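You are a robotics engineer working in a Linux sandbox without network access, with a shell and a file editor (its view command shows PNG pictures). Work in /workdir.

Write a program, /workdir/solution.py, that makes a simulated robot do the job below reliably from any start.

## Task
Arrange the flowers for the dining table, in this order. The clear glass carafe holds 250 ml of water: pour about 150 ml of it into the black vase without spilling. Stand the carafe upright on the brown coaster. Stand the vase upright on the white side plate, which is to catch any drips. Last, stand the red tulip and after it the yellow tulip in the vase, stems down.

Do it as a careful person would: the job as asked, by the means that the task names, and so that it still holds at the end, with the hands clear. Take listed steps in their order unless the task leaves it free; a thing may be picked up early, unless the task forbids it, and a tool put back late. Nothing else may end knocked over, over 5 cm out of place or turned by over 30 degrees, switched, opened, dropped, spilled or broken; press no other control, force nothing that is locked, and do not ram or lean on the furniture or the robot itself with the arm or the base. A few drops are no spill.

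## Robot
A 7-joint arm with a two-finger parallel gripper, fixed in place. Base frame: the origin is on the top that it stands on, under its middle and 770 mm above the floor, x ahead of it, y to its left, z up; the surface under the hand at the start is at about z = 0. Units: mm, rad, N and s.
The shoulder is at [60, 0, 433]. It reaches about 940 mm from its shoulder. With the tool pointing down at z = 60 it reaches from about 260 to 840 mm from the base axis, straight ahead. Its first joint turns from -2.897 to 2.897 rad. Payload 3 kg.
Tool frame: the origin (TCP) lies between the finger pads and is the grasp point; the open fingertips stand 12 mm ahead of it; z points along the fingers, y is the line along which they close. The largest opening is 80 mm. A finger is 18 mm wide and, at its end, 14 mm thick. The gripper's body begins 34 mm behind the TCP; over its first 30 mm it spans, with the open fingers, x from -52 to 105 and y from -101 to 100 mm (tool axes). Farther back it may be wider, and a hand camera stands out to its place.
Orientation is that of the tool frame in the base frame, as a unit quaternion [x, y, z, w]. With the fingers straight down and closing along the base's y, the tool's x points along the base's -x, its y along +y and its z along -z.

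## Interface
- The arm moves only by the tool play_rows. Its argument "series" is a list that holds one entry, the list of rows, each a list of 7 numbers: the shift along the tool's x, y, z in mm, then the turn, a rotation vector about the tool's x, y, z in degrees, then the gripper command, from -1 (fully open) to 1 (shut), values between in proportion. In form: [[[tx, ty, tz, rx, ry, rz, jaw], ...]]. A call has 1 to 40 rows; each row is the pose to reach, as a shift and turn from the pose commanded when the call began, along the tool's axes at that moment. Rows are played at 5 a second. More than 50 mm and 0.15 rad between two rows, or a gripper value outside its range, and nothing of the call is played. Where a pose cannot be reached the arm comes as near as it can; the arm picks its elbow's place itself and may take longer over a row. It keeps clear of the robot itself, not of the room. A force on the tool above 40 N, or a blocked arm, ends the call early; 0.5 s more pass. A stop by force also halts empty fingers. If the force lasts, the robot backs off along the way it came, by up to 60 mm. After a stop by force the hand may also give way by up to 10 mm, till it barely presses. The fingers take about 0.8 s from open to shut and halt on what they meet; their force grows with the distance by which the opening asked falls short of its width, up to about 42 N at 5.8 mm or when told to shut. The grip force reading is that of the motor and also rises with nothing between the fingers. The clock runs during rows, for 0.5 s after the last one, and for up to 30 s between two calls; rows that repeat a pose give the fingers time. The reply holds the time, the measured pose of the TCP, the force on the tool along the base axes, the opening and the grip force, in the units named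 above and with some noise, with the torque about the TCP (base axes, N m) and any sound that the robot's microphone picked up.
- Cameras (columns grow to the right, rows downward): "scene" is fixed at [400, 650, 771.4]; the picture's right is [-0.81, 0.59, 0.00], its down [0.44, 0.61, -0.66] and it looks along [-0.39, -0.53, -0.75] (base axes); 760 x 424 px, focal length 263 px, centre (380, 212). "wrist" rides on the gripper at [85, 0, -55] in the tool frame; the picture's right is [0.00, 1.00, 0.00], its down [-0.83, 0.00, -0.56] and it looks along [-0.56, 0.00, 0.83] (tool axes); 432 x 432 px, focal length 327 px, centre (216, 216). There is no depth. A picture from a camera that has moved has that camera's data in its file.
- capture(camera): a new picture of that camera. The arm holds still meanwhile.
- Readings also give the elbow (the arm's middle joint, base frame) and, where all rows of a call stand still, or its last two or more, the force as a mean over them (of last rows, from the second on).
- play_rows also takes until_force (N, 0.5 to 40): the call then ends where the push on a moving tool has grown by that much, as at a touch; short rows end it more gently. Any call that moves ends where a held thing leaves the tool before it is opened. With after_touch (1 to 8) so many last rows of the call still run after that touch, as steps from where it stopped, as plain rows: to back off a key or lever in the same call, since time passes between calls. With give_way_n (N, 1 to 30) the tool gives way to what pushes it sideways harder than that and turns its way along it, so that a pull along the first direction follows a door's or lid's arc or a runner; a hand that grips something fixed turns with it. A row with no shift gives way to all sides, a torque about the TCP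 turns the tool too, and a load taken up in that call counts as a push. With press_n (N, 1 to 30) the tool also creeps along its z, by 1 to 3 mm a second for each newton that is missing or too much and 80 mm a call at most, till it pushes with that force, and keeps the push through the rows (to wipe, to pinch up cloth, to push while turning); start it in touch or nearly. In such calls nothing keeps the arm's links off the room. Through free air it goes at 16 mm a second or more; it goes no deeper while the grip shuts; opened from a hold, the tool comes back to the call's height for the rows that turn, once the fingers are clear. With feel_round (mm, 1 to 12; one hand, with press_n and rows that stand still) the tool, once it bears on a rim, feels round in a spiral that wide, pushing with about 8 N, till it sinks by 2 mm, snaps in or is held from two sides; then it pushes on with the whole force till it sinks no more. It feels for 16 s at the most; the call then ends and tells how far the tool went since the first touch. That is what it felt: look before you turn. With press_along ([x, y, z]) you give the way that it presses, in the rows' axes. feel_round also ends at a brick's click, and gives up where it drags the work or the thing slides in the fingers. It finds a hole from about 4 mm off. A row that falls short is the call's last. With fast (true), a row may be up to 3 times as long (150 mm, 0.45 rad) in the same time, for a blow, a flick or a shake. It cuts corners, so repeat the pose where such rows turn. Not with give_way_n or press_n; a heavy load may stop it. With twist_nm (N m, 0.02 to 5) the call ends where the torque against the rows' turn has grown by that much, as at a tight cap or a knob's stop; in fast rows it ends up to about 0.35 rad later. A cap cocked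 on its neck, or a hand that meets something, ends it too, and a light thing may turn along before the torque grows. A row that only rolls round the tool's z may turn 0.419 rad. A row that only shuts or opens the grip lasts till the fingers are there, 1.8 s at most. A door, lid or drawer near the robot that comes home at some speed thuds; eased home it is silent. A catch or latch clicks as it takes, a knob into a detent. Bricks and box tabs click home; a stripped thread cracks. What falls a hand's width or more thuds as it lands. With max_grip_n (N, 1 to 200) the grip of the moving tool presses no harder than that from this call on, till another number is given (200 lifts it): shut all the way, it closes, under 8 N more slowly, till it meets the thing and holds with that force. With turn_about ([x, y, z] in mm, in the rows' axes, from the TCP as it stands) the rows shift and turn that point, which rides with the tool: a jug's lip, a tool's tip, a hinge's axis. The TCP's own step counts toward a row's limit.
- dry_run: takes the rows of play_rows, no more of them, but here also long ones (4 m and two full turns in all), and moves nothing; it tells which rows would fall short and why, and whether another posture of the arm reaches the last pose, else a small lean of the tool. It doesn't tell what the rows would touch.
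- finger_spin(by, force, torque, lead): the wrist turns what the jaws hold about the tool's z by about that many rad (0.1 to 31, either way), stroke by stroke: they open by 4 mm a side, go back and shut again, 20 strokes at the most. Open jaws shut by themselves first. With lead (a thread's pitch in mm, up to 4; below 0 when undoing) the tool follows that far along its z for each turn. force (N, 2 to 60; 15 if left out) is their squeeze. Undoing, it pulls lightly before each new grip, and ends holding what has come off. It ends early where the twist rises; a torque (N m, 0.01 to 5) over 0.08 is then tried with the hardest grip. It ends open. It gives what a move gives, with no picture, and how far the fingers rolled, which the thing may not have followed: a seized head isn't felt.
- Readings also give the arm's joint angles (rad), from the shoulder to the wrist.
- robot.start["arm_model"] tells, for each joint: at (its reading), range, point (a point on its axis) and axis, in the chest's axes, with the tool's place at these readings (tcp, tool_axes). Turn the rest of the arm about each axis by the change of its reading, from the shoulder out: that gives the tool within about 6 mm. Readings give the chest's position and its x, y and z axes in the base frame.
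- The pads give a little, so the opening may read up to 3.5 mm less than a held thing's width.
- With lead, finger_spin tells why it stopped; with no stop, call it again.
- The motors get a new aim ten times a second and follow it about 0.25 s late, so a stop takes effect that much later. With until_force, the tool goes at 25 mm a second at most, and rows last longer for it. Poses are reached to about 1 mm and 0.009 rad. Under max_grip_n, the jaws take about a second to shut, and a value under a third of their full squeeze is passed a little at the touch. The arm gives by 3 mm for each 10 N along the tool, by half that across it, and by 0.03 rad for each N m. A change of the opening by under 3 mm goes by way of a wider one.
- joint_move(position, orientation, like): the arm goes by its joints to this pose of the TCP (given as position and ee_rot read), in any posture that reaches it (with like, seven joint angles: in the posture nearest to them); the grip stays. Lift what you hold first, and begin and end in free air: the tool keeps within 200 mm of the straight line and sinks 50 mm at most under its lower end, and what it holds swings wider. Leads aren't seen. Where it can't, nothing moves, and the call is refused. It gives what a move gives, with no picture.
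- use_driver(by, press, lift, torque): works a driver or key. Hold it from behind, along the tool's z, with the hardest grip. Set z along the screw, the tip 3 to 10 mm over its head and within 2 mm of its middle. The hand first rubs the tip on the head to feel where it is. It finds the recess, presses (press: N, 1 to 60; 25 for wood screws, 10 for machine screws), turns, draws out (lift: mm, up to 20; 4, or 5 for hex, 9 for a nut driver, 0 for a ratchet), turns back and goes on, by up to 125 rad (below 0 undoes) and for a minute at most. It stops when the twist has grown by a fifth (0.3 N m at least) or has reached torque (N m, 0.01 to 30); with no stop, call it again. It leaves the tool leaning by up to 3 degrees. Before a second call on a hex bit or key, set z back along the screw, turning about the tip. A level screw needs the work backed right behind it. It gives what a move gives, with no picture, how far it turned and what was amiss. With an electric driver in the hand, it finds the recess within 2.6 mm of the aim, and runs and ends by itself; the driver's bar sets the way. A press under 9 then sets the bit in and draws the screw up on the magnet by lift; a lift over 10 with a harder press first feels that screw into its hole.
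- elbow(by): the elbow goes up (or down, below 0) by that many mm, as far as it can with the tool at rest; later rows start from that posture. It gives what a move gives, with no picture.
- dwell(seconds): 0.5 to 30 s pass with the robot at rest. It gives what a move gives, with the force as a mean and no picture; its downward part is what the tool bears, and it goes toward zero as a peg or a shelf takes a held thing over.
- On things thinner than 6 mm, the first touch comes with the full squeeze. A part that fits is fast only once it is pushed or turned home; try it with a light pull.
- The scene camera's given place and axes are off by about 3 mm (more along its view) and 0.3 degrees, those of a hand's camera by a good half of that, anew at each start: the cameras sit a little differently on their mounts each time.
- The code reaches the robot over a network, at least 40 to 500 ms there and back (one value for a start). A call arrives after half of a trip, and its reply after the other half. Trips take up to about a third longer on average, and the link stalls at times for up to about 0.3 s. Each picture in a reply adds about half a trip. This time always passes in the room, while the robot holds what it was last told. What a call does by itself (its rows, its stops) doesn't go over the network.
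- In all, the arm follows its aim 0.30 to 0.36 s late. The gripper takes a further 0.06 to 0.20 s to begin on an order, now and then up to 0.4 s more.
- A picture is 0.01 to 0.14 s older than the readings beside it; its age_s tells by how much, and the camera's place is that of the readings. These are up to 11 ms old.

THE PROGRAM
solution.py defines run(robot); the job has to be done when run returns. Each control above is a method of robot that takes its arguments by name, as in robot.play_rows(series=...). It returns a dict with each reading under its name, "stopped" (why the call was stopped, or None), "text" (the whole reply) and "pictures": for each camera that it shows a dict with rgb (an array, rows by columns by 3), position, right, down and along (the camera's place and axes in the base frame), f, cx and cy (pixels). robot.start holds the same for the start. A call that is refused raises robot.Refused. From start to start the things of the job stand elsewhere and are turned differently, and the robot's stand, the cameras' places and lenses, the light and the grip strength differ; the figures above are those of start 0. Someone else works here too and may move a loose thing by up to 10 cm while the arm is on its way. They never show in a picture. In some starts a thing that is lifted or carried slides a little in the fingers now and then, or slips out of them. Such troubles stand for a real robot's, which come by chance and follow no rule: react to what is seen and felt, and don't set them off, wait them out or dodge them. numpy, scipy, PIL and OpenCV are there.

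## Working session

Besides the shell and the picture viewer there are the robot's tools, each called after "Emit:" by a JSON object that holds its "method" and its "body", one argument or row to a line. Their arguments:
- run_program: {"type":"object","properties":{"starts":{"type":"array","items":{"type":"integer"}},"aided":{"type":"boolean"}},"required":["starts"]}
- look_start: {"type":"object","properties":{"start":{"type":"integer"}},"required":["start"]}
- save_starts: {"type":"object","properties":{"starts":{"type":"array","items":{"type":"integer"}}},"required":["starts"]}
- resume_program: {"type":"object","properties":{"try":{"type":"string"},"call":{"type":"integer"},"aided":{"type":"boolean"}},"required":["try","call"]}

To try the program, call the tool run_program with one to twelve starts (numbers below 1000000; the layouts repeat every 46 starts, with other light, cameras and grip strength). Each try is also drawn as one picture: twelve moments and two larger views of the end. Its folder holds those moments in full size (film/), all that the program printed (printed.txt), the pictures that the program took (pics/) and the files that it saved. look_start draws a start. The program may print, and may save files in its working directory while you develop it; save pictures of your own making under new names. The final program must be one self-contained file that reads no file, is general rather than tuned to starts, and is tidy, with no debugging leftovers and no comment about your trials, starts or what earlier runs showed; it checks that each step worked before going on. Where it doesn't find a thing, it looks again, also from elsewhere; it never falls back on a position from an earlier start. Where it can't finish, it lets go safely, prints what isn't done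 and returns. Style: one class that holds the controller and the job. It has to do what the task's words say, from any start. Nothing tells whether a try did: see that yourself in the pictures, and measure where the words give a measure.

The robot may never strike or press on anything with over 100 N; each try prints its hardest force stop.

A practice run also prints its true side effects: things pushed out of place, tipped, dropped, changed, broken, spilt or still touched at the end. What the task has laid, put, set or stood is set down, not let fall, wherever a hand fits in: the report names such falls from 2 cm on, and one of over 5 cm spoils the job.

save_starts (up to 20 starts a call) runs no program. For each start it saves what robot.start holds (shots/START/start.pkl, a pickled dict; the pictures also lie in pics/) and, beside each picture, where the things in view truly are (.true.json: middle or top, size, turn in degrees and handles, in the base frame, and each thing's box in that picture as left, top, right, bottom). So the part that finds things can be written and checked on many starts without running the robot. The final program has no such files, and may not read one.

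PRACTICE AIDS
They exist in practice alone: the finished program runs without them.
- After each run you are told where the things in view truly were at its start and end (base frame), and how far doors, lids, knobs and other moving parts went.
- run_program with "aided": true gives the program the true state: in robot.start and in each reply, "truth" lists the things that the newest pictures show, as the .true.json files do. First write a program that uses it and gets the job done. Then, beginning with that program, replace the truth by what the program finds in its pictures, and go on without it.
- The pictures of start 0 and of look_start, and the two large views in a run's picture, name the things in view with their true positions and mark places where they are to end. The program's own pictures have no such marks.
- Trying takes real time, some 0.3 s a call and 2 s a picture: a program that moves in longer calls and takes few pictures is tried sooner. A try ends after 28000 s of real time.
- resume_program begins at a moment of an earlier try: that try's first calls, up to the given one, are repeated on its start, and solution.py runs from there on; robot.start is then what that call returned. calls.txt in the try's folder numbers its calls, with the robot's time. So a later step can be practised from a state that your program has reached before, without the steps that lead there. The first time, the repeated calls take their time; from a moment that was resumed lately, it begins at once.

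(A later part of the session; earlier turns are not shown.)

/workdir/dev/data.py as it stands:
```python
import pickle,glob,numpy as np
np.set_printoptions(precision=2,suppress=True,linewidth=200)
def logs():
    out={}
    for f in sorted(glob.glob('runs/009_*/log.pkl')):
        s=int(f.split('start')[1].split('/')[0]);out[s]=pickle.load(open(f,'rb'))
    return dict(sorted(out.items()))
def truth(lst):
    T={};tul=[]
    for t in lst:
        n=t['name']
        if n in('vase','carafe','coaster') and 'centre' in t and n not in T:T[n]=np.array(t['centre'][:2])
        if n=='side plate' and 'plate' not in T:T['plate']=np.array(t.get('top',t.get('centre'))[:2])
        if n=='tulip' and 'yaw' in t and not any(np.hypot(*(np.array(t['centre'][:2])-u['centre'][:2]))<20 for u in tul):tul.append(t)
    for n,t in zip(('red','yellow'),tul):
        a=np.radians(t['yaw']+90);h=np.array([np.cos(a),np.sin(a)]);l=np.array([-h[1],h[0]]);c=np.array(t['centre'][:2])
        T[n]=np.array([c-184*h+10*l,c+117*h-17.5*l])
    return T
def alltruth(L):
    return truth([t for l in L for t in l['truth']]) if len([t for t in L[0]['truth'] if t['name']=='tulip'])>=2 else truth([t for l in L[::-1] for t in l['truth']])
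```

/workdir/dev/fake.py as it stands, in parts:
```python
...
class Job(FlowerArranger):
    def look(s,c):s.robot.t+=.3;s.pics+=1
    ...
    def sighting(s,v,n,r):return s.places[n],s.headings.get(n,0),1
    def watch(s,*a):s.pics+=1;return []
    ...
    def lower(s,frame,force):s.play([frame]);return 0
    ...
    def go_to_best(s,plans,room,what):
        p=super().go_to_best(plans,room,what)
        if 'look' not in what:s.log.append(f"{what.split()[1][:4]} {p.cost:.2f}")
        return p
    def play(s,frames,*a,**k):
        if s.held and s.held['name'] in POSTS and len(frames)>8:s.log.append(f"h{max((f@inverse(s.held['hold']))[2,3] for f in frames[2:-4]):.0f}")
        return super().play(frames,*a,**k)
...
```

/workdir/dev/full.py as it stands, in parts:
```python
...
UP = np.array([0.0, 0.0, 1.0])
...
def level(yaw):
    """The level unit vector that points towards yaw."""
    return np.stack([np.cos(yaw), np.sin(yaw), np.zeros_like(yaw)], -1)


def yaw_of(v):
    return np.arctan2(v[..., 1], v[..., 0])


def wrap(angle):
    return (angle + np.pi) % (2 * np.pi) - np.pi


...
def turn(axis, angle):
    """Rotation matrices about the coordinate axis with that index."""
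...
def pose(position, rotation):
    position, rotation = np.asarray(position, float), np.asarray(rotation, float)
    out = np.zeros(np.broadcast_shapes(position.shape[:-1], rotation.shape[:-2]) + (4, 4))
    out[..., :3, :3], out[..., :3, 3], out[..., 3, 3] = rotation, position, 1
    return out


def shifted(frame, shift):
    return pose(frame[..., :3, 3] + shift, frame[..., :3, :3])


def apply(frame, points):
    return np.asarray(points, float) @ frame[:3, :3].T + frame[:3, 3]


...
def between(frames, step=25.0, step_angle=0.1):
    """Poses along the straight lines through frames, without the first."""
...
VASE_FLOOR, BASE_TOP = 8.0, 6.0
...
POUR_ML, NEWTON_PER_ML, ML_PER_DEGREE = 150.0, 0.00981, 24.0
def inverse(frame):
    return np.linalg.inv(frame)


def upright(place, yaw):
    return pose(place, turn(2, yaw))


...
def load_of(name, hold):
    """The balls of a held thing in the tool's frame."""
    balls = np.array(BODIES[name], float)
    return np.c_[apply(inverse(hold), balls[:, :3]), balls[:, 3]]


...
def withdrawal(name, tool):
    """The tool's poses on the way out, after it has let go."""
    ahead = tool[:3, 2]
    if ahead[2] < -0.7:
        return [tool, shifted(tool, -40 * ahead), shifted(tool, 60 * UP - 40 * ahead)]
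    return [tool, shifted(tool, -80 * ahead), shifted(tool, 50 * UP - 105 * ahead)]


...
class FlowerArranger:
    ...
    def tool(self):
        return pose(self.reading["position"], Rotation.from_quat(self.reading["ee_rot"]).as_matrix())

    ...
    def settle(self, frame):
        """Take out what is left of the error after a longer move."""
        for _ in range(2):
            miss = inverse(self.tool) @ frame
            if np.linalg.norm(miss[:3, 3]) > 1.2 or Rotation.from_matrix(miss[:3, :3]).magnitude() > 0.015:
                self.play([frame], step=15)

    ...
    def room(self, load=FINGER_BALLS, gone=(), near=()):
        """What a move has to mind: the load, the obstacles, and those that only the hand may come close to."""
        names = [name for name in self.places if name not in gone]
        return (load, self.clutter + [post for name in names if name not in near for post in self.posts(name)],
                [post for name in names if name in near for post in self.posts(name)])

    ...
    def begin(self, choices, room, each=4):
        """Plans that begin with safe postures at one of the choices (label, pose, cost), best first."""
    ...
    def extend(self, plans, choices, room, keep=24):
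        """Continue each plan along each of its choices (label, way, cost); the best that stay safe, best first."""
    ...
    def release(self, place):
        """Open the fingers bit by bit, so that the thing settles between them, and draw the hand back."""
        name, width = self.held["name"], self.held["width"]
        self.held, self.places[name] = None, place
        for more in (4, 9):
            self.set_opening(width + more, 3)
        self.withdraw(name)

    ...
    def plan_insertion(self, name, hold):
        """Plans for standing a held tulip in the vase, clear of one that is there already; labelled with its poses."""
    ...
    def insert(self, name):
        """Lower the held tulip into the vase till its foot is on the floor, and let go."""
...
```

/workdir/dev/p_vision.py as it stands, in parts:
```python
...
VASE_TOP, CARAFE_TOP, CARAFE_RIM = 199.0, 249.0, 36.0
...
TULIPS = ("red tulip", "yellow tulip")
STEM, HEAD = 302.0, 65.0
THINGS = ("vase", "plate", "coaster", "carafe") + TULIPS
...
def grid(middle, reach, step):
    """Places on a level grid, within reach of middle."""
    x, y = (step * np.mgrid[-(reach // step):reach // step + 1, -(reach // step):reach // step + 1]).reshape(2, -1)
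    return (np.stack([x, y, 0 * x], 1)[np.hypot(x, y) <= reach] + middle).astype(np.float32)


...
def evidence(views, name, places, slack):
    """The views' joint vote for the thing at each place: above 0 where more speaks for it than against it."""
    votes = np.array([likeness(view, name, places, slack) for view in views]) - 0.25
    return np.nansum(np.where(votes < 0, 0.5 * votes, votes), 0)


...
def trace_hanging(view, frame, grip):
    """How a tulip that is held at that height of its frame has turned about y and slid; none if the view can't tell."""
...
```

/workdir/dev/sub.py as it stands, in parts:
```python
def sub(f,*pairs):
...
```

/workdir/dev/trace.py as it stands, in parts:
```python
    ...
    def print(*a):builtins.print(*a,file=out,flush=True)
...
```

```bash
cd /workdir; cat dev/p_vision.py
```

```text
# ---------------------------------------------------------------- the things

# Round things: (radius, height) of their outline, and the upright cylinders (radius, bottom, top) that hold them.
OUTLINES = {"vase": [(48, 0), (56, 12), (64, 50), (67, 70), (67, 90), (64, 110), (47, 198)],
            "plate": [(60, 0), (100, 19)],
            "coaster": [(50, 6)],
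            "carafe": [(46, 30)]}
POSTS = {"vase": [(68, 0, 120), (57, 120, 150), (47, 150, 199)],
         "carafe": [(49, 0, 140), (38, 140, 250)],
         "plate": [(100, 0, 20)],
         "coaster": [(50, 0, 6)]}
# The same for a lying tulip: distance from the base of its head, radius, top.
TULIP_POSTS = [(35, 42, 36), (-45, 42, 22), (-125, 42, 16), (-195, 30, 13), (-245, 22, 11), (-285, 22, 9)]
VASE_TOP, CARAFE_TOP, CARAFE_RIM = 199.0, 249.0, 36.0
CLUTTER_HEIGHT = 250.0
# The floor plan: a grid of places at table height, as far as the arm reaches.
CELL = 8
PLAN = np.moveaxis(np.mgrid[-1000:1001:CELL, -1000:1001:CELL, :1][..., 0], 0, -1) + at(SHOULDER, 0)
TULIPS = ("red tulip", "yellow tulip")
STEM, HEAD = 302.0, 65.0
THINGS = ("vase", "plate", "coaster", "carafe") + TULIPS
# The height and distance of a close look at a thing.
CLOSE_LOOKS = {"vase": (150, 320), "plate": (10, 430), "coaster": (6, 400), "carafe": (230, 280),
               "red tulip": (10, 400), "yellow tulip": (10, 400)}


# ---------------------------------------------------------------- seeing

def ramp(x, low, high):
    return np.clip((x - low) / (high - low), 0, 1)


def circle(radius, z=0.0, count=24):
    return radius * level(np.arange(count) * 2 * np.pi / count) + z * UP


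def grid(middle, reach, step):
    """Places on a level grid, within reach of middle."""
    x, y = (step * np.mgrid[-(reach // step):reach // step + 1, -(reach // step):reach // step + 1]).reshape(2, -1)
    return (np.stack([x, y, 0 * x], 1)[np.hypot(x, y) <= reach] + middle).astype(np.float32)


def pixels(view, points):
    """Columns, rows and depths of points in a view."""
    x, y, depth = np.moveaxis((np.asarray(points, np.float32) - view["eye"]) @ view["axes"], -1, 0)
    scale = view["f"] / np.maximum(depth, 1)
    return view["cx"] - 0.5 + x * scale, view["cy"] - 0.5 + y * scale, depth


def make_view(picture, joints, opening, load=()):
    """A picture as maps of how much each pixel looks like each thing, with the robot itself blanked out."""
    view = {key: float(picture[key]) for key in ("f", "cx", "cy")}
    view["eye"] = np.float32(picture["position"])
    view["axes"] = np.float32([picture["right"], picture["down"], picture["along"]]).T
    red, green, blue = np.log(cv2.GaussianBlur(np.float32(picture["rgb"]), (0, 0), 0.6) + 8).transpose(2, 0, 1)
    warm, tan, bright = red - green, green - blue, green - np.log(np.float32(130))
    woody = (warm > 0.1) & (warm < 0.4) & (tan > 0.1) & (tan < 0.45) & (bright > -0.9)
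    if woody.mean() > 0.04:
        warm = warm - 0.8 * (np.median(warm[woody]) - 0.225)
        tan = tan - 0.8 * (np.median(tan[woody]) - 0.26)
        bright = bright - np.median(bright[woody])
    lit, plain = ramp(bright, -1.2, -0.8), ramp(warm, 0.6, 0.45) * ramp(tan, 0.9, 0.7) * ramp(warm, 0.08, 0.14)
    stem = ramp(tan - 2 * warm, 0.15, 0.6) * ramp(warm, 0.2, 0.05) * ramp(tan, 0.15, 0.3) * ramp(bright, -2.2, -1.7)
    view["maps"] = {
        "wood": plain * lit,
        "bare": np.maximum(plain * lit, ramp(warm, 0.01, 0.06) * ramp(bright, -0.5, -0.25)),
        "plate": ramp(warm + tan, 0.38, 0.2) * ramp(warm, -0.2, -0.12) * ramp(bright, -0.55, -0.2),
        "vase": ramp(bright, -0.55, -1.15) * (1 - stem) * ramp(warm, 0.9, 0.7),
        "coaster": 2 * ramp(tan, 0.15, 0.55) * plain,
        "carafe": 2 * ramp(warm + 0.5 * tan + 0.3 * bright, 0.45, 0.15),
        "clear": ramp(bright, -1.0, -0.6) * ramp(warm, -0.06, 0.0) * (1 - stem),
        "rim": ramp(cv2.morphologyEx(bright, cv2.MORPH_BLACKHAT, np.ones((7, 7))), 0.1, 0.6),
        "stem": stem,
        "red tulip": ramp(warm, 0.55, 0.9) * ramp(tan, 0.45, 0.25),
        "yellow tulip": ramp(tan, 0.65, 0.95) * ramp(warm, -0.05, 0.05) * ramp(warm, 0.55, 0.4) * lit}
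    view["hidden"] = robot_mask(view, bright.shape, joints, opening, load)
    for kind, values in view["maps"].items():
        values[view["hidden"] & ~((kind in TULIPS) & (values > 0.5))] = np.nan
    return view


def robot_mask(view, shape, joints, opening, load):
    """The pixels that show the robot, its stand or its load."""
    def box(low, high):
        return low + np.indices((2, 2, 2)).reshape(3, -1).T * np.subtract(high, low)

    tool = tool_pose(joints)
    solids = [box(STAND_PLATE[0] + 70 * UP, STAND_PLATE[1])]
    solids += [np.r_[circle(radius, z), circle(radius, min(z + 50, top))] + [x, y, 0]
               for x, y, radius, bottom, top in STAND_POSTS for z in range(bottom, min(top, 700), 50)]
    solids += [apply(tool, box([-11, side * (opening / 2 - 2), near], [11, side * (opening / 2 + thick), far]))
               for side in (1, -1) for thick, near, far in ((16, -14, 14), (28, -32, -8))]
    link, centres, radii = ball_centres(joints, load)
    on_hand = np.linalg.norm(view["eye"] - tool[:3, 3]) < 120
    for i, (centre, radius) in enumerate(zip(centres, radii)):
        if not (on_hand and link[i] == 6 and i < len(ARM_BALLS)):
            sight = unit(centre - view["eye"])
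            solids.append(centre + (radius + 8) * unit(np.cross(circle(1) @ view["axes"].T, sight)))
    mask = np.zeros(shape, np.uint8)
    for solid in solids:
        u, v, depth = pixels(view, solid)
        if (depth > 10).sum() > 2:
            cv2.fillConvexPoly(mask, cv2.convexHull(np.int32(np.c_[u, v][depth > 10].round())), 1)
    return mask > 0


def sample(view, kind, points):
    """The values of one of the maps at rows of points; NaN where the view doesn't show them."""
    u, v, depth = pixels(view, points)
    u, v = np.where(depth > 10, u, -9).reshape(-1, u.shape[-1]), v.reshape(-1, u.shape[-1])
    parts = [cv2.remap(view["maps"][kind], u[i:i + 30000], v[i:i + 30000], cv2.INTER_LINEAR, borderValue=np.nan)
             for i in range(0, len(u), 30000)]
    return np.concatenate(parts).reshape(depth.shape)


def mean_seen(values, share=0.5):
    """Row means over what is seen; NaN where less than that share is."""
    seen = np.isfinite(values).sum(-1)
    return np.where(seen >= share * values.shape[-1], np.nansum(values, -1) / np.maximum(seen, 1), np.nan)


def outline(name, places, eye, count):
    """Points on the outline of a round thing at each place as seen from eye, and the outward directions there."""
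    radius, z = np.float32(OUTLINES[name]).T
    sight = unit(places + z.mean() * UP - eye)[:, None]
    side = unit(np.cross(sight, [0.01, 0.003, 1]))
    ring = circle(1, count=count)
    out = across = np.float32(ring[:, :1] * side + ring[:, 1:2] * np.cross(sight, side))
    sight, foot = np.float32(sight), (places - eye)[:, None]
    for _ in range(2):
        flat = np.hypot(out[..., :1], out[..., 1:2]) + 1e-6
        best = (radius * flat + z * out[..., 2:]).argmax(-1)[..., None]
        points = np.concatenate([radius[best] * out[..., :2] / flat, z[best]], -1)
        out = across - sight * ((foot + points) * across).sum(-1, keepdims=True) / ((foot + points) * sight).sum(-1, keepdims=True)
    return places[:, None] + points, out


def likeness(view, name, places, slack):
    """For each place, how well the view shows the thing within slack of it: about 1 if so, NaN if it can't tell."""
    if name in TULIPS:
        head, around = (places[:, None] + circle(radius, 18, 8) for radius in (9, 55))
        return mean_seen(sample(view, name, head)) - np.nan_to_num(mean_seen(sample(view, name, around)))
    score = np.full(len(places), np.nan)
    shown = np.isfinite(sample(view, "wood", places[:, None] + np.float32(circle(40, 20, 3)))).any(1)
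    if not shown.any():
        return score
    places = np.float32(places[shown])
    count = 20 if slack > 4 else 48
    edge, out = outline(name, places, view["eye"], count)
    apart = 12 if name == "carafe" else slack
    step = sample(view, name, edge - apart * out) - sample(view, name, edge + apart * out)
    all_round = (mean_seen(step) + np.fmin.reduce(mean_seen(step.reshape(len(step), 4, -1)), 1)) / 2
    core = mean_seen(sample(view, name, (edge + edge.mean(1, keepdims=True)) / 2))
    if name == "carafe":
        rings = [sample(view, "rim", places[:, None] + circle(CARAFE_RIM + offset, CARAFE_TOP, count))
                 for offset in (0, -slack / 2, slack / 2, -slack - 5, slack + 5)]
        line = ramp(mean_seen((np.max(rings[:3], 0) + rings[0]) / 2 - np.minimum(rings[3], rings[4])), 0.1, 0.7)
        water = ramp(all_round, 0, 0.6) * ramp(mean_seen(sample(view, "wood", edge + 20 * out)), 0.4, 0.8)
        clear = ramp(mean_seen(sample(view, "clear", edge - 15 * out)), 0.4, 0.8)
        unseen = np.isnan(line) & np.isnan(water)
        line, water, clear = np.nan_to_num(line, nan=0.3), np.nan_to_num(water, nan=0.3), np.nan_to_num(clear, nan=0.7)
        both = 0.4 * line + water * (0.25 + 0.8 * line) if slack > 4 else line * (0.9 * line + 0.2 * water)
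        score[shown] = np.where(unseen, np.nan, clear * both)
    elif name == "coaster":
        score[shown] = 1.2 * all_round * ramp(core, 0.9, 1.3)
    else:
        score[shown] = mean_seen(step) * ramp(core, 0.3, 0.75)
    return score


def evidence(views, name, places, slack):
    """The views' joint vote for the thing at each place: above 0 where more speaks for it than against it."""
    votes = np.array([likeness(view, name, places, slack) for view in views]) - 0.25
    return np.nansum(np.where(votes < 0, 0.5 * votes, votes), 0)


def pinpoint(views, name, guess, reach):
    """The place within reach of guess where the views show the thing best, and their vote for it."""
    places = grid(guess, reach, 4)
    votes = evidence(views, name, places, 8)
    vote, places = votes.max(), grid(places[votes.argmax()], 28 if name == "carafe" else 12, 1.5)
    votes = evidence(views, name, places, 3.5)
    weights = np.maximum(votes - votes.max() + 0.15 * np.ptp(votes), 0) + 1e-9
    return weights @ places / weights.sum(), max(vote, votes.max())


def stem_points(base, yaw, along, aside=0.0):
    """Points of a lying tulip whose head begins at base and points towards yaw."""
    along, yaw = np.asarray(along, float)[:, None], np.asarray(yaw)
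    line = along * level(yaw)[..., None, :] + aside * level(yaw + np.pi / 2)[..., None, :]
    return np.asarray(base)[..., None, :] * [1, 1, 0] + line + (16 + along * 12.5 / STEM) * UP


def trace_tulip(views, name, head):
    """From the place of a lying tulip's head: where its stem meets the head, its heading, and how green the stem is."""
    def shown(kind, bases, yaws, along, aside=0.0):
        values = np.concatenate([sample(view, kind, stem_points(bases, yaws, along, aside)) for view in views], -1)
        return np.nan_to_num(mean_seen(values, 0.1))

    def fit(bases, yaws):
        score = 0
        for along in (np.arange(-24, -3, 3), np.arange(-200, -24, 8), np.arange(-STEM + 3, -200, 6)):
            score += shown("stem", bases, yaws, along) - sum(shown("stem", bases, yaws, along, s) for s in (-7, 7)) / 4
        for s in (-6, 0, 6):
            score += (shown(name, bases, yaws, np.arange(8, 58, 4), s) - shown("wood", bases, yaws, np.arange(3, 58, 4), s)) / 6
        score -= 0.5 * (shown("stem", bases, yaws, [2, 4, 6, 9]) + shown("stem", bases, yaws, -STEM - np.array([2, 4, 6, 9])))
        return score + 0.5 * (shown("stem", bases, yaws, [-2, -4, -6]) + shown("stem", bases, yaws, -STEM + np.array([2, 4, 6])))

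    yaws = np.radians(np.arange(0, 360, 0.7))
    yaw = yaws[shown("stem", head - 35 * level(yaws), yaws, np.arange(-STEM, 0, 6)).argmax()]
    base = head - 35 * level(yaw)
    for size in (3.0, 1.0):
        along, near, far = size * np.mgrid[-5:6, -3:4, -4:5].reshape(3, -1)
        bases = base + along[:, None] * level(yaw) + near[:, None] * level(yaw + np.pi / 2)
        yaws = yaw + (near - far) / STEM
        scores = fit(bases, yaws)
        weights = np.maximum(scores - scores.max() + 0.12, 0)
        base, yaw = weights @ bases / weights.sum(), weights @ yaws / weights.sum()
    return at(base, 0), yaw, float(shown("stem", base[None], np.array([yaw]), np.arange(-STEM, 0, 6))[0])


def trace_hanging(view, frame, grip):
    """How a tulip that is held at that height of its frame has turned about y and slid; none if the view can't tell."""
    angle, slide = np.mgrid[-0.2:0.201:0.005, -18:7:2.0].reshape(2, -1)
    moves = pose(grip * UP, turn(1, angle)) @ pose((slide[:, None] - grip) * UP, np.eye(3))
    across = unit(np.cross(frame[:3, 2], frame[:3, 3] - view["eye"]))

    def green(along, aside=0.0):
        lines = (frame @ moves)[:, None, :3]
        return np.nan_to_num(mean_seen(sample(view, "stem", lines[..., 3] + along[:, None] * lines[..., 2] + aside * across)))

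    bare = np.arange(3, 110, 3)
    score = green(bare) - (green(bare, -9) + green(bare, 9)) / 2 + 0.3 * (green(bare[:5]) - green(-bare[:5]))
    score -= 0.5 * abs(angle) + abs(slide) / 200
    best = score.argmax()
    return moves[best] if score[best] > max(0.4, score[abs(angle) < 0.022].max() + 0.08) else None


def find_head(views, name, places):
    """The middle of a tulip's head among those places, and the views' vote for it."""
    votes = evidence(views, name, places - 18 * UP, 8)
    weights = np.maximum(votes - votes.max() + 0.1, 0)
    return weights @ places / weights.sum(), votes.max()


def find_table(views):
    """Which places of the floor plan lie on the table top."""
    seen = np.array([sample(view, "wood", PLAN) for view in views])
    wood = ndimage.binary_opening(np.nansum(seen - 0.3, 0) > 0.3, iterations=3)
    labels, _ = ndimage.label(wood)
    table = np.zeros(wood.shape, np.uint8)
    if wood.any():
        cells = np.argwhere(labels == np.bincount(labels[wood]).argmax())
        cv2.fillConvexPoly(table, cv2.convexHull(np.int32(cells[:, ::-1])), 1)
    return ndimage.binary_erosion(table, iterations=2) & ((PLAN < STAND_PLATE[0]) | (PLAN > STAND_PLATE[1]))[..., :2].any(-1)


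def find_clutter(views, table, known, height=70):
    """Upright cylinders round whatever hides the wood from all views, but for the known balls (x, y, z, radius)."""
    through = []
    for view in views:
        bare = view["maps"]["bare"].copy()
        for u, v, depth, radius in zip(*pixels(view, known[:, :3]), known[:, 3]):
            if depth > 100:
                cv2.circle(bare, (int(u), int(v)), int(view["f"] * radius / depth), np.nan, -1)
        ground = view["eye"] + (PLAN + height * UP - view["eye"]) * view["eye"][2] / (view["eye"][2] - height)
        on_table = ndimage.map_coordinates(table, np.moveaxis(ground - PLAN[0, 0], -1, 0)[:2] / CELL, order=0)
        seen = sample({**view, "maps": {"bare": bare}}, "bare", ground)
        through.append(np.where(on_table, cv2.GaussianBlur(seen, (3, 3), 0), np.nan))
    covered = table & (np.fmax.reduce(through) < 0.7) & (np.linalg.norm(PLAN - at(SHOULDER, 0), axis=-1) < 950)
    depth, posts = CELL * ndimage.distance_transform_edt(ndimage.binary_closing(covered, iterations=2)), []
    while depth.max() > 30:
        x, y, _ = PLAN[np.unravel_index(depth.argmax(), depth.shape)]
        posts.append((x, y, depth.max() + 40, 0, CLUTTER_HEIGHT))
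        depth[np.hypot(PLAN[..., 0] - x, PLAN[..., 1] - y) < depth.max() + 15] = 0
    return posts
```

```bash
cd /workdir; cat dev/p_init.py dev/p_motion.py; cat dev/sub.py; cat dev/fake.py; cat dev/brief.py
```

```text
class FlowerArranger:
    """The controller and the job."""

    def __init__(self, robot):
        self.robot, self.reading = robot, robot.start
        self.jaw = -1.0
        self.held = None        # name, hold and width of what is in the fingers
        self.places = {}        # foot of a round thing, base of a lying tulip's head, middle of a standing one's
        self.headings = {}      # of the lying tulips
        self.standing = []      # the tulips in the vase
        self.covered = []       # the mats that something stands on
        self.votes = {}         # for each thing, how much speaks for each place on the table
        self.table, self.clutter = None, []
        self.bounds = np.array([[1.0, 0, 2000]])
        self.full_weight, self.poured = None, 0.0
        self.random = np.random.default_rng(0)

    # ------------------------------------------------------------ the robot's controls

    @property
    def joints(self):
        return np.array(self.reading["joint angles"], float)

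    @property
    def tool(self):
        return pose(self.reading["position"], Rotation.from_quat(self.reading["ee_rot"]).as_matrix())

    def call(self, control, **arguments):
        """Use a control that gives readings; returns why it stopped early, if it did."""
        try:
            self.reading = getattr(self.robot, control)(**arguments)
        except self.robot.Refused as refusal:
            raise RuntimeError(f"{control} was refused: {refusal}") from refusal
        if self.held and self.reading["gripper_width"] < self.held["width"] / 2:
            name, below = self.held["name"], (self.tool @ inverse(self.held["hold"]))[:3, 3]
            self.held = None
            if name not in TULIPS:
                self.places[name] = at(below, 0)
            raise RuntimeError(f"the {name} slipped out of the fingers")
        return self.reading["stopped"]

    def play(self, frames, step=28.0, step_angle=0.1, touch=None):
        """Lead the tool through poses with soft starts and stops; True if a touch of that force ended it."""
        frames = np.concatenate([self.tool[None], between([self.tool, *frames], step / 8, step_angle / 8)])
        shifts = np.linalg.norm(np.diff(frames[:, :3, 3], axis=0), axis=1)
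        turns = Rotation.from_matrix(frames[:-1, :3, :3].transpose(0, 2, 1) @ frames[1:, :3, :3]).magnitude()
        progress = np.r_[0, np.cumsum(np.maximum(shifts / step, turns / step_angle) + 1e-9)]
        ends = np.linspace(0, progress[-1], int(progress[-1] // 36) + 2)
        for begin, end in zip(ends, ends[1:]):
            count = int(np.ceil(end - begin)) + (0 if touch else 2)
            speed = np.minimum(np.minimum(np.arange(count), np.arange(count)[::-1]) + 1, 1 if touch else 3)
            marks = begin + (end - begin) * np.cumsum(speed) / speed.sum()
            steps = inverse(self.tool) @ frames[np.minimum(np.searchsorted(progress, marks - 1e-6), len(frames) - 1)]
            rows = np.c_[steps[:, :3, 3], Rotation.from_matrix(steps[:, :3, :3]).as_rotvec(degrees=True),
                         np.full(count, self.jaw)]
            stopped = self.call("play_rows", series=[rows.tolist()], **({"until_force": touch} if touch else {}))
            if stopped and touch and "as much as was asked" in stopped:
                return True
            if stopped:
                raise RuntimeError(f"a move was cut short: {stopped}")
        return False

    def settle(self, frame):
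        """Take out what is left of the error after a longer move."""
        for _ in range(2):
            miss = inverse(self.tool) @ frame
            if np.linalg.norm(miss[:3, 3]) > 1.2 or Rotation.from_matrix(miss[:3, :3]).magnitude() > 0.015:
                self.play([frame], step=15)

    def set_opening(self, width, rows=2):
        self.jaw = 1 - width / 40
        self.call("play_rows", series=[[[0, 0, 0, 0, 0, 0, self.jaw]] * rows])

    def weigh(self, seconds):
        self.call("dwell", seconds=seconds)
        return -self.reading["mean force"][2]

    # ------------------------------------------------------------ planning

    def posts(self, name):
        """Upright cylinders (x, y, radius, bottom, top) round a thing where it is now."""
        place = self.places[name]
        if name in self.standing:
            mouth = self.places["vase"] + 0.35 * (place - self.places["vase"]) * [1, 1, 0] + VASE_TOP * UP
            return [(x, y, radius, z - 20, z + 20) for share, radius in ((0.2, 25), (0.5, 25), (0.8, 20), (1.1, 22))
                    for x, y, z in [mouth + share * (place - mouth)]]
        if name in TULIPS:
            return [(x, y, radius, 0, top) for along, radius, top in TULIP_POSTS
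                    for x, y, _ in stem_points(place, self.headings[name], [along])]
        return [(*place[:2], radius, place[2] + bottom, place[2] + top) for radius, bottom, top in POSTS.get(name, [])]

    def room(self, load=FINGER_BALLS, gone=(), near=()):
        """What a move has to mind: the load, the obstacles, and those that only the hand may come close to."""
        names = [name for name in self.places if name not in gone]
        return (load, self.clutter + [post for name in names if name not in near for post in self.posts(name)],
                [post for name in names if name in near for post in self.posts(name)])

    def safety(self, q, room):
        """1 for a posture with ample room in its joints and round its links and load, 0 or less for one with none."""
        load, posts, near_posts = room
        link, centres, radii = ball_centres(q, load)
        is_load = (np.arange(len(link)) >= len(ARM_BALLS))[link >= 2]
        outer, sized, arm = centres[:, link >= 2], radii[link >= 2], (link >= 2) & (link < 6)
        gap = np.minimum(gap_to_posts(outer, sized, posts), gap_to_posts(centres[:, arm], radii[arm], near_posts))
        gap = np.minimum(gap, (outer[..., 2] - sized + np.where(is_load, 40, 12)).min(1))
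        gap = np.minimum(gap, (self.bounds[:, 2] - (outer[..., :2] @ self.bounds[:, :2].T + sized[:, None]).max(1)).min(1))
        outside = np.maximum(np.maximum(STAND_PLATE[0] - outer, outer - STAND_PLATE[1]), 0)
        own = (np.linalg.norm(outside, axis=2) - sized + 12 * is_load).min(1)
        own = np.minimum(own, gap_to_posts(outer, sized, STAND_POSTS))
        own = np.minimum(own, gap_between(centres, radii, link >= 5, link <= 2))
        own = np.minimum(own, gap_between(centres, radii, link == 6, (link == 3) | (np.arange(len(link)) == ELBOW_END)))
        return np.minimum.reduce([gap / 50, own / 40, joint_room(q) / 0.25, np.ones(len(q))])

    def follow(self, q, ways, room):
        """Foresee the arm on each way from its posture: joints at the end, least safety, travel of the joints."""
        q, lengths = np.array(q), np.array([len(way) for way in ways])
        frames, firsts = np.concatenate(ways), np.cumsum(lengths) - lengths
        safety, travel = np.ones(len(q)), np.zeros(len(q))
        for i in range(lengths.max()):
            live = np.flatnonzero((safety >= SAFE) & (i < lengths))
            if not len(live):
                break
            goals = frames[firsts[live] + i]
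            after, miss = step_towards(step_towards(q[live], goals)[0], goals)
            stride = np.linalg.norm(after - q[live], axis=1)
            asked = np.linalg.norm((goals - tool_pose(q[live]))[:, :3] * [0.7, 0.7, 0.7, 1 / 300], axis=(1, 2))
            now = np.minimum(self.safety(after, room), 1.6 - stride / (asked + 0.01) / 4)
            safety[live] = np.minimum(safety[live], np.where(miss < 0.04, now, -1))
            travel[live] += stride
            q[live] = after
        return q, safety, travel

    def begin(self, choices, room, each=4):
        """Plans that begin with safe postures at one of the choices (label, pose, cost), best first."""
        plans = []
        for label, frame, cost in choices:
            q = postures(frame)
            q = q[joint_room(q) >= 0.25 * SAFE]
            safety = self.safety(q, room) if len(q) else np.zeros(0)
            q, costs = q[safety >= SAFE], (cost + (1 - safety) ** 2 + self.awkwardness(q))[safety >= SAFE]
            plans += [Plan(q[i], q[i], costs[i], [label], []) for i in spread_out(q, -costs, each)]
        return sorted(plans, key=lambda plan: plan.cost)

    def extend(self, plans, choices, room, keep=24):
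        """Continue each plan along each of its choices (label, way, cost); the best that stay safe, best first."""
        pairs = [(plan, *choice) for plan in plans for choice in choices(plan)]
        if not pairs:
            return []
        plans, labels, ways, costs = zip(*pairs)
        q, safety, travel = self.follow([plan.end for plan in plans], ways, room)
        costs = np.array([plan.cost for plan in plans]) + costs + (1 - safety) ** 2 + 0.03 * travel
        safe = np.flatnonzero(safety >= SAFE)
        return [Plan(plans[i].start, q[i], costs[i], plans[i].labels + [labels[i]], plans[i].ways + [ways[i]])
                for i in safe[spread_out(q[safe], -costs[safe], keep, 0.35)]]

    def from_here(self):
        return [Plan(self.joints, self.joints, 0.0, [], [])]

    def awkwardness(self, q):
        """What speaks against a posture: a long way to it, or an elbow far to the side."""
        return 0.04 * np.linalg.norm(q - self.joints, axis=-1) + 0.03 * q[..., 2] ** 2

    def edge_safety(self, a, b, room, count=30):
        """Least safety on straight joint moves; a tight place at either end counts for less."""
        a, b = np.broadcast_arrays(np.atleast_2d(a), np.atleast_2d(b))
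        share = np.linspace(0, 1, count + 1)[:, None]
        safety = self.safety((a[:, None] + share * (b - a)[:, None]).reshape(-1, 7), room).reshape(len(a), -1)
        way = np.linalg.norm(b - a, axis=1)[:, None] * share.T
        needed = np.minimum(np.minimum(safety[:, :1] + 0.4 * way, safety[:, -1:] + 0.4 * way[:, ::-1]) - 0.05, 0.75)
        return (safety - needed).min(1)

    def route(self, start, goal, room):
        """Joint waypoints from start to goal with room to spare; none if no way is found."""
        if self.edge_safety(start, goal, room, 60)[0] >= 0:
            return [goal]
        from_start, from_goal = np.zeros((0, 7)), np.zeros((0, 7))
        for scatter in (0.25, 0.4, 0.6, 0.8, 1.0, 0.5, 1.0):
            vias = start + self.random.uniform(0, 1, (500, 1)) * (goal - start) + self.random.normal(0, scatter, (500, 7))
            vias = vias[self.safety(vias, room) >= 0.9][:150]
            if not len(vias):
                continue
            first, last = (self.edge_safety(end, vias, room) >= 0 for end in (start, goal))
            from_start, from_goal = np.r_[from_start, vias[first]], np.r_[from_goal, vias[last]]
            routes = [[via] for via in vias[first & last]]
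            if not routes and scatter > 0.3 and len(from_start) and len(from_goal):
                a, b = self.random.choice(from_start, 200), self.random.choice(from_goal, 200)
                free = self.edge_safety(a, b, room) >= 0
                routes = [list(pair) for pair in zip(a[free], b[free])]
            for route in sorted(routes, key=lambda r: np.linalg.norm(np.diff([start, *r, goal], axis=0), axis=1).sum()):
                if self.edge_safety(np.array([start, *route]), np.array([*route, goal]), room, 90).min() >= -0.05:
                    return [*route, goal]
        return []

    def travel(self, goal, room, route=None):
        """Go to a posture by joint moves, each short enough to be nearly straight."""
        route = route or self.route(self.joints, goal, room)
        if not route:
            raise RuntimeError("found no free way for the arm")
        for waypoint in route:
            start = self.joints
            for count in range(int(abs(waypoint - start).max() // 1.3) + 1, 12):
                points = tool_pose(np.linspace(start, waypoint, 4 * count + 1))[:, :3, 3]
                bow = points[2::4] - (points[:-1:4] + points[4::4]) / 2
                if np.linalg.norm(bow, axis=1).max() < 70 and bow[:, 2].min() > -25:
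                    break
            for q in np.linspace(start, waypoint, count + 1)[1:]:
                frame = tool_pose(q)
                stopped = self.call("joint_move", position=frame[:3, 3].tolist(), like=q.tolist(),
                                    orientation=Rotation.from_matrix(frame[:3, :3]).as_quat().tolist())
                if stopped:
                    raise RuntimeError(f"a joint move was cut short: {stopped}")
def sub(f,*pairs):
    f='/workdir/dev/'+f+'.py';s=open(f).read()
    for a,b in pairs:
        if isinstance(a,tuple):
            i=s.index(a[0]);k=s.index(a[1],i+1) if a[1] else len(s);s=s[:i]+b+s[k:]
            continue
        assert s.count(a)==1,(s.count(a),a)
        s=s.replace(a,b)
    open(f,'w').write(s)
import os;os.environ['OMP_NUM_THREADS']='1';os.environ['OPENBLAS_NUM_THREADS']='1'
import sys,json,pickle,time,io,contextlib,glob;sys.path.insert(0,'dev')
from data import *
from full import *
import full
def layout(s):
    lst=[t for f in ('scene','wrist') for t in json.load(open(f'shots/{s}/pics/000_{f}.true.json'))['things']]
    for f in glob.glob(f'runs/00[89]_start{s}/log.pkl'):lst+=[t for l in pickle.load(open(f,'rb')) for t in l['truth']]
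    T=truth(lst);pl=[t['centre'] for t in lst if 'succ' in t['name'] and 'centre' in t]
    return T,pl[:1],np.array(pickle.load(open(f'shots/{s}/start.pkl','rb'))['joint angles'])
class Fake:
    class Refused(Exception):pass
    def __init__(s,q):s.q=q;s.w=80;s.t=0;s.calls=0;s.start=s.read()
    def read(s,stopped=None):
        T=tool_pose(s.q);s.calls+=1
        return {'position':T[:3,3],'ee_rot':Rotation.from_matrix(T[:3,:3]).as_quat(),'joint angles':s.q,'gripper_width':s.w,'stopped':stopped}
    def play_rows(s,series,**k):
        T=tool_pose(s.q);R=np.array(series[0]);assert len(R)<=40
        d=np.diff(np.r_[np.zeros((1,7)),R],axis=0);assert np.linalg.norm(d[:,:3],axis=1).max()<=50,'long row'
        rr=Rotation.from_rotvec(np.r_[np.zeros((1,3)),R[:,3:6]],degrees=True);assert (rr[:-1].inv()*rr[1:]).magnitude().max()<=0.15,'long turn'
        for r in R:
            G=T@pose(r[:3],Rotation.from_rotvec(r[3:6],degrees=True).as_matrix());s.t+=.2
            q=s.q[None]
            for _ in range(4):q,m=step_towards(q,G[None])
            if m[0]>0.01 or joint_room(q[0])<0:return s.read('short')
            s.q=q[0]
        s.t+=.5;return s.read()
    def joint_move(s,position,orientation,like):s.q=np.array(like);s.t+=3;return s.read()
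class Job(FlowerArranger):
    def look(s,c):s.robot.t+=.3;s.pics+=1
    def survey(s,names,attempt=0):
        side=1 if s.joints[0]>0 else -1
        for a in side*np.linspace(1.4,-1.4,5):s.travel(np.array([a,-.15,0,1.45,0,2.22,0]),s.room())
        for n in THINGS:
            if n in TULIPS:
                a,b=s.T[n.split()[0]];s.places[n]=at(b,0);s.headings[n]=yaw_of(b-a)
            else:s.places[n]=at(s.T[n],0)
        pts=np.array([p[:2] for p in s.places.values()]+[s.T[n][0] for n in('red','yellow')]+[SHOULDER[:2]]);m=np.zeros(PLAN.shape[:2],np.uint8)
        cv2.fillConvexPoly(m,cv2.convexHull(np.int32(((pts-PLAN[0,0,:2])/CELL)[:,::-1])),1);s.table=ndimage.binary_dilation(m,iterations=5)&((PLAN<STAND_PLATE[0])|(PLAN>STAND_PLATE[1]))[...,:2].any(-1)
        s.clutter=[(p[0],p[1],115,0,250) for p in s.plant]
        outward, corners = circle(1, count=16)[:, :2], np.array([SHOULDER, *s.places.values()])[:, :2]
        s.bounds = np.c_[outward, (corners @ outward.T).max(0) + 430]
    def locate(s,*a,**k):return True
    def sighting(s,v,n,r):return s.places[n],s.headings.get(n,0),1
    def watch(s,*a):s.pics+=1;return []
    def balance(s):pass
    def check_grip(s,*a):return False
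    def hand_over_weight(s):pass
    def lower(s,frame,force):s.play([frame]);return 0
    def find_in_vase(s,n):
        s.look_at(s.places["vase"]+260*UP,400);d=s.places[n]-s.places['vase'];s.places[n]=s.places['vase']+95*level(yaw_of(d))+320*UP;return True
    def weigh(s,t):
        s.robot.t+=t
        if s.held and s.held['name']=='carafe':s.out=max(s.out,22*(np.degrees(np.arccos(np.clip((s.tool@inverse(s.held['hold']))[2,2],-1,1)))-88))
        return 7.5-s.out*NEWTON_PER_ML
    def set_opening(s,w,rows=2):
        n=s.target;s.robot.w=w if w else np.mean(GRIPPED_WIDTH[n]);s.reading=s.robot.read()
    def pick_up(s,n,*a,**k):s.target=n;super().pick_up(n,*a,**k)
    def go_to_best(s,plans,room,what):
        p=super().go_to_best(plans,room,what)
        if 'look' not in what:s.log.append(f"{what.split()[1][:4]} {p.cost:.2f}")
        return p
    def play(s,frames,*a,**k):
        if s.held and s.held['name'] in POSTS and len(frames)>8:s.log.append(f"h{max((f@inverse(s.held['hold']))[2,3] for f in frames[2:-4]):.0f}")
        return super().play(frames,*a,**k)
def one(s,jit=0):
    T,plant,q=layout(s);r=Fake(q);j=Job(r);j.T=T;j.plant=plant;j.out=0;j.log=[];j.pics=0;t0=time.time()
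    o=io.StringIO()
    with contextlib.redirect_stdout(o):j.run()
    lines=[l for l in o.getvalue().splitlines() if not l.startswith(('tilt','poured'))]
    return f'{s:2d} {time.time()-t0:4.0f}s sim {r.t:3.0f}s calls {r.calls} pics {j.pics} '+' '.join(j.log[:14])+' | '+' | '.join(dict.fromkeys(lines))[:260]
def terms(j,q,room):
    load,posts,near_posts=room;q=np.atleast_2d(q)
    link,centres,radii=ball_centres(q,load);is_load=(np.arange(len(link))>=len(ARM_BALLS))[link>=2]
    outer,sized,arm=centres[:,link>=2],radii[link>=2],(link>=2)&(link<6)
    outside=np.maximum(np.maximum(STAND_PLATE[0]-outer,outer-STAND_PLATE[1]),0)
    D=dict(posts=gap_to_posts(outer,sized,posts)/50,near=gap_to_posts(centres[:,arm],radii[arm],near_posts)/50,floor=(outer[...,2]-sized+np.where(is_load,40,12)).min(1)/50,
      bounds=(j.bounds[:,2]-(outer[...,:2]@j.bounds[:,:2].T+sized[:,None]).max(1)).min(1)/50,plate=(np.linalg.norm(outside,axis=2)-sized+12*is_load).min(1)/40,
      sposts=gap_to_posts(outer,sized,STAND_POSTS)/40,self1=gap_between(centres,radii,link>=5,link<=2)/40,self2=gap_between(centres,radii,link==6,(link==3)|(np.arange(len(link))==13))/40,joint=joint_room(q)/.25)
    return {k:round(float(v.min()),2) for k,v in D.items() if v.min()<1}
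def setup(s):
    T,plant,q=layout(s);r=Fake(q);j=Job(r);j.T=T;j.plant=plant;j.out=0;j.log=[];j.pics=0;j.survey(THINGS);return j
if __name__=='__main__':
    from multiprocessing import Pool
    S=[int(a) for a in sys.argv[1:]] or range(36)
    with Pool(2) as p:
        for l in p.imap(one,S):print(l,flush=True)
import sys,glob,re
for d in sorted(sum((glob.glob(f'runs/{a}*') for a in sys.argv[1:]),[])):
    L=open(d+'/trace.txt').read().splitlines()
    print('==',d,[l for l in L if l.startswith('#')][-1][:12],[l for l in L if re.match(r'#\d+ t',l)][-1].split()[1])
    last=''
    for l in L:
        if l.startswith('#'):
            last=l.split()[0]
            if ('stopped' in l and 'as much as was asked' not in l) or 'heard' in l or 'sound' in l:print('   ',l[:230])
        elif not l.startswith('  LOC') or 'False' in l:print('  ',last,l[:170])
```

```bash
cd /workdir/dev; cat > e1.py <<'EOF'
from sub import sub
sub('p_ways',
(("def insertion(","def clear_of_stand"),'''def insertion(vase, yaw, entry, foot, lean):
    """A tulip's poses: over the vase, well inside it, and leaning away from the hand just over its floor."""
    over = upright(vase + entry, yaw)
    return [shifted(over, (VASE_TOP + 45) * UP), shifted(over, 140 * UP),
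            pose(vase + foot + (VASE_FLOOR + 12) * UP, turn(2, yaw) @ turn(1, lean))]


'''))
sub('p_vision',("score[abs(angle) < 0.022]","score[abs(angle) < 0.055]"))
sub('p_job',
('''        load = load_of(self.held["name"], self.held["hold"]) if self.held else ()
''','''        load = load_of(self.held["name"], self.held["hold"]) if self.held and self.held["name"] not in TULIPS else ()
'''),
(("    def watch(","    def find_in_vase"),'''    def watch(self, views=None, names=THINGS):
        """Check whether things are still where they were; the names of those that show elsewhere."""
        views, moved = views or [self.look("scene")], []
        for name in names:
            if name not in self.places or name in self.covered + self.standing:
                continue
            place = self.places[name]
            middle = place + 35 * level(self.headings[name]) if name in TULIPS else place
            here = evidence(views, name, grid(middle, 8, 4), 8)
            if here.max() < 0.2:
                found, heading, vote = self.sighting(views, name, 125)
                if vote > max(here.max() + 0.3, 0.45) and np.linalg.norm(found - place) > (18 if here.all() else 50):
                    print(f"the {name} has been moved")
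                    self.places[name], self.headings[name] = found, heading
                    moved.append(name)
        return moved

'''),
('self.watch("wrist", [name])','self.watch([self.look("wrist")], [name])'),
("twist.magnitude() > 0.04","twist.magnitude() > 0.03"),
("self.poured < POUR_ML - 7","self.poured < POUR_ML - 10"),
("ML_PER_DEGREE / 2, 0.3, 2)","ML_PER_DEGREE / 2, 0.2, 2)"),
(("    def plan_insertion(","    def plan_laying"),'''    def plan_insertion(self, name, hold):
        """Plans for standing a held tulip in the vase, clear of one that is there already; labelled with its poses."""
        vase, choices = self.places["vase"], []
        for yaw in np.arange(0, 2 * np.pi, np.pi / 12):
            entry, foot, lean, cost = -4 * level(yaw), -28 * level(yaw), 0.28, 0
            for other in self.standing:
                taken = yaw_of(self.places[other] - vase)
                apart = wrap(yaw - taken)
                foot, lean = 15 * level(taken + np.copysign(np.pi / 2, apart)) - 8 * level(taken), 0.08
                entry, cost = 0.6 * foot, 0.25 * abs(abs(apart) - 0.9)
            frames = np.array(insertion(vase, yaw, entry, foot, lean))
            choices.append((frames, frames[0] @ hold, cost))

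        def way(plan):
            frames = list(plan.labels[0] @ hold)
            return [(None, between(frames + withdrawal(name, shifted(frames[-1], -12 * UP))), 0)]

        fingers = [(0, 0, -8, 22)]
        rooms = self.room(fingers, gone=[name]), self.room(fingers, gone=[name], near=self.standing)
        plans = self.extend(self.begin(choices, rooms[0]), way, rooms[0])
        return plans or self.extend(self.begin(choices, rooms[1]), way, rooms[1])

'''),
(("    def insert(","    def put_in_vase"),'''    def insert(self, name):
        """Lower the held tulip into the vase till its foot is on the floor, and let go."""
        hold = self.held["hold"]
        plan = self.go_to_best(self.plan_insertion(name, hold), self.room(load_of(name, hold)), "over the vase")
        self.settle(plan.labels[0][0] @ hold)
        view = self.look("scene")
        if self.watch([view]):
            raise RuntimeError("the way into the vase has changed")
        self.held["hold"] = inverse(trace_hanging(view, self.tool @ inverse(hold), hold[2, 3])) @ hold
        over, inside, leaning = plan.labels[0] @ self.held["hold"]
        floor = shifted(leaning, -12 * UP)
        self.settle(over)
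        try:
            if not self.play([inside, leaning], step=5, step_angle=0.03, touch=2.5):
                self.lower(floor, 2)
            if self.tool[2, 3] > floor[2, 3] + 30:
                raise RuntimeError(f"the {name} didn't reach the floor of the vase")
        except RuntimeError:
            self.play([inside, over] if self.tool[2, 3] < inside[2, 3] else [over], step=12)
            raise
        self.standing.append(name)
        self.release(apply(plan.labels[0][-1], (STEM + HEAD / 2) * UP) + 15 * leaning[:3, 2])

'''))
sub('p_vision',
('"""How a tulip that is held at that height of its frame has turned about y and slid; none if the view can\'t tell."""','"""How a tulip that is held at that height of its frame has turned about y and slid, if the view clearly shows so."""'),
(".max() + 0.08) else None",".max() + 0.08) else np.eye(4)"))
EOF
python3 e1.py; cd ..; sed -i 's/    def watch(s,\*a):s.pics+=1;return \[\]/    def watch(s,*a):s.pics+=1;return []/' dev/fake.py; cat dev/build.py; cat dev/tracer.py 2>/dev/null || ls dev
```

```text
import sys
parts=['head','p_geom','p_vision','p_ways','p_init','p_motion','p_job']
src=''.join(open(f'/workdir/dev/{p}.py').read() for p in parts)
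open('/workdir/dev/full.py','w').write(src)
if len(sys.argv)>1:
    if sys.argv[1]!='final':
        for extra in sys.argv[1:]: src+='\n'+open(f'/workdir/dev/{extra}.py').read()
    open('/workdir/solution.py','w').write(src)
base.py
brief.py
build.py
data.py
e1.py
ev1.py
ev2.py
ev3.py
ev4.py
fake.py
full.py
head.py
k2.py
kin.py
lib.py
m.png
m0.png
m1.png
m2.png
m3.png
mont.py
p_geom.py
p_init.py
p_job.py
p_motion.py
p_vision.py
p_ways.py
show.py
sub.py
t1.py
t2.py
t_collect.py
trace.py
vis.py
x.py
```

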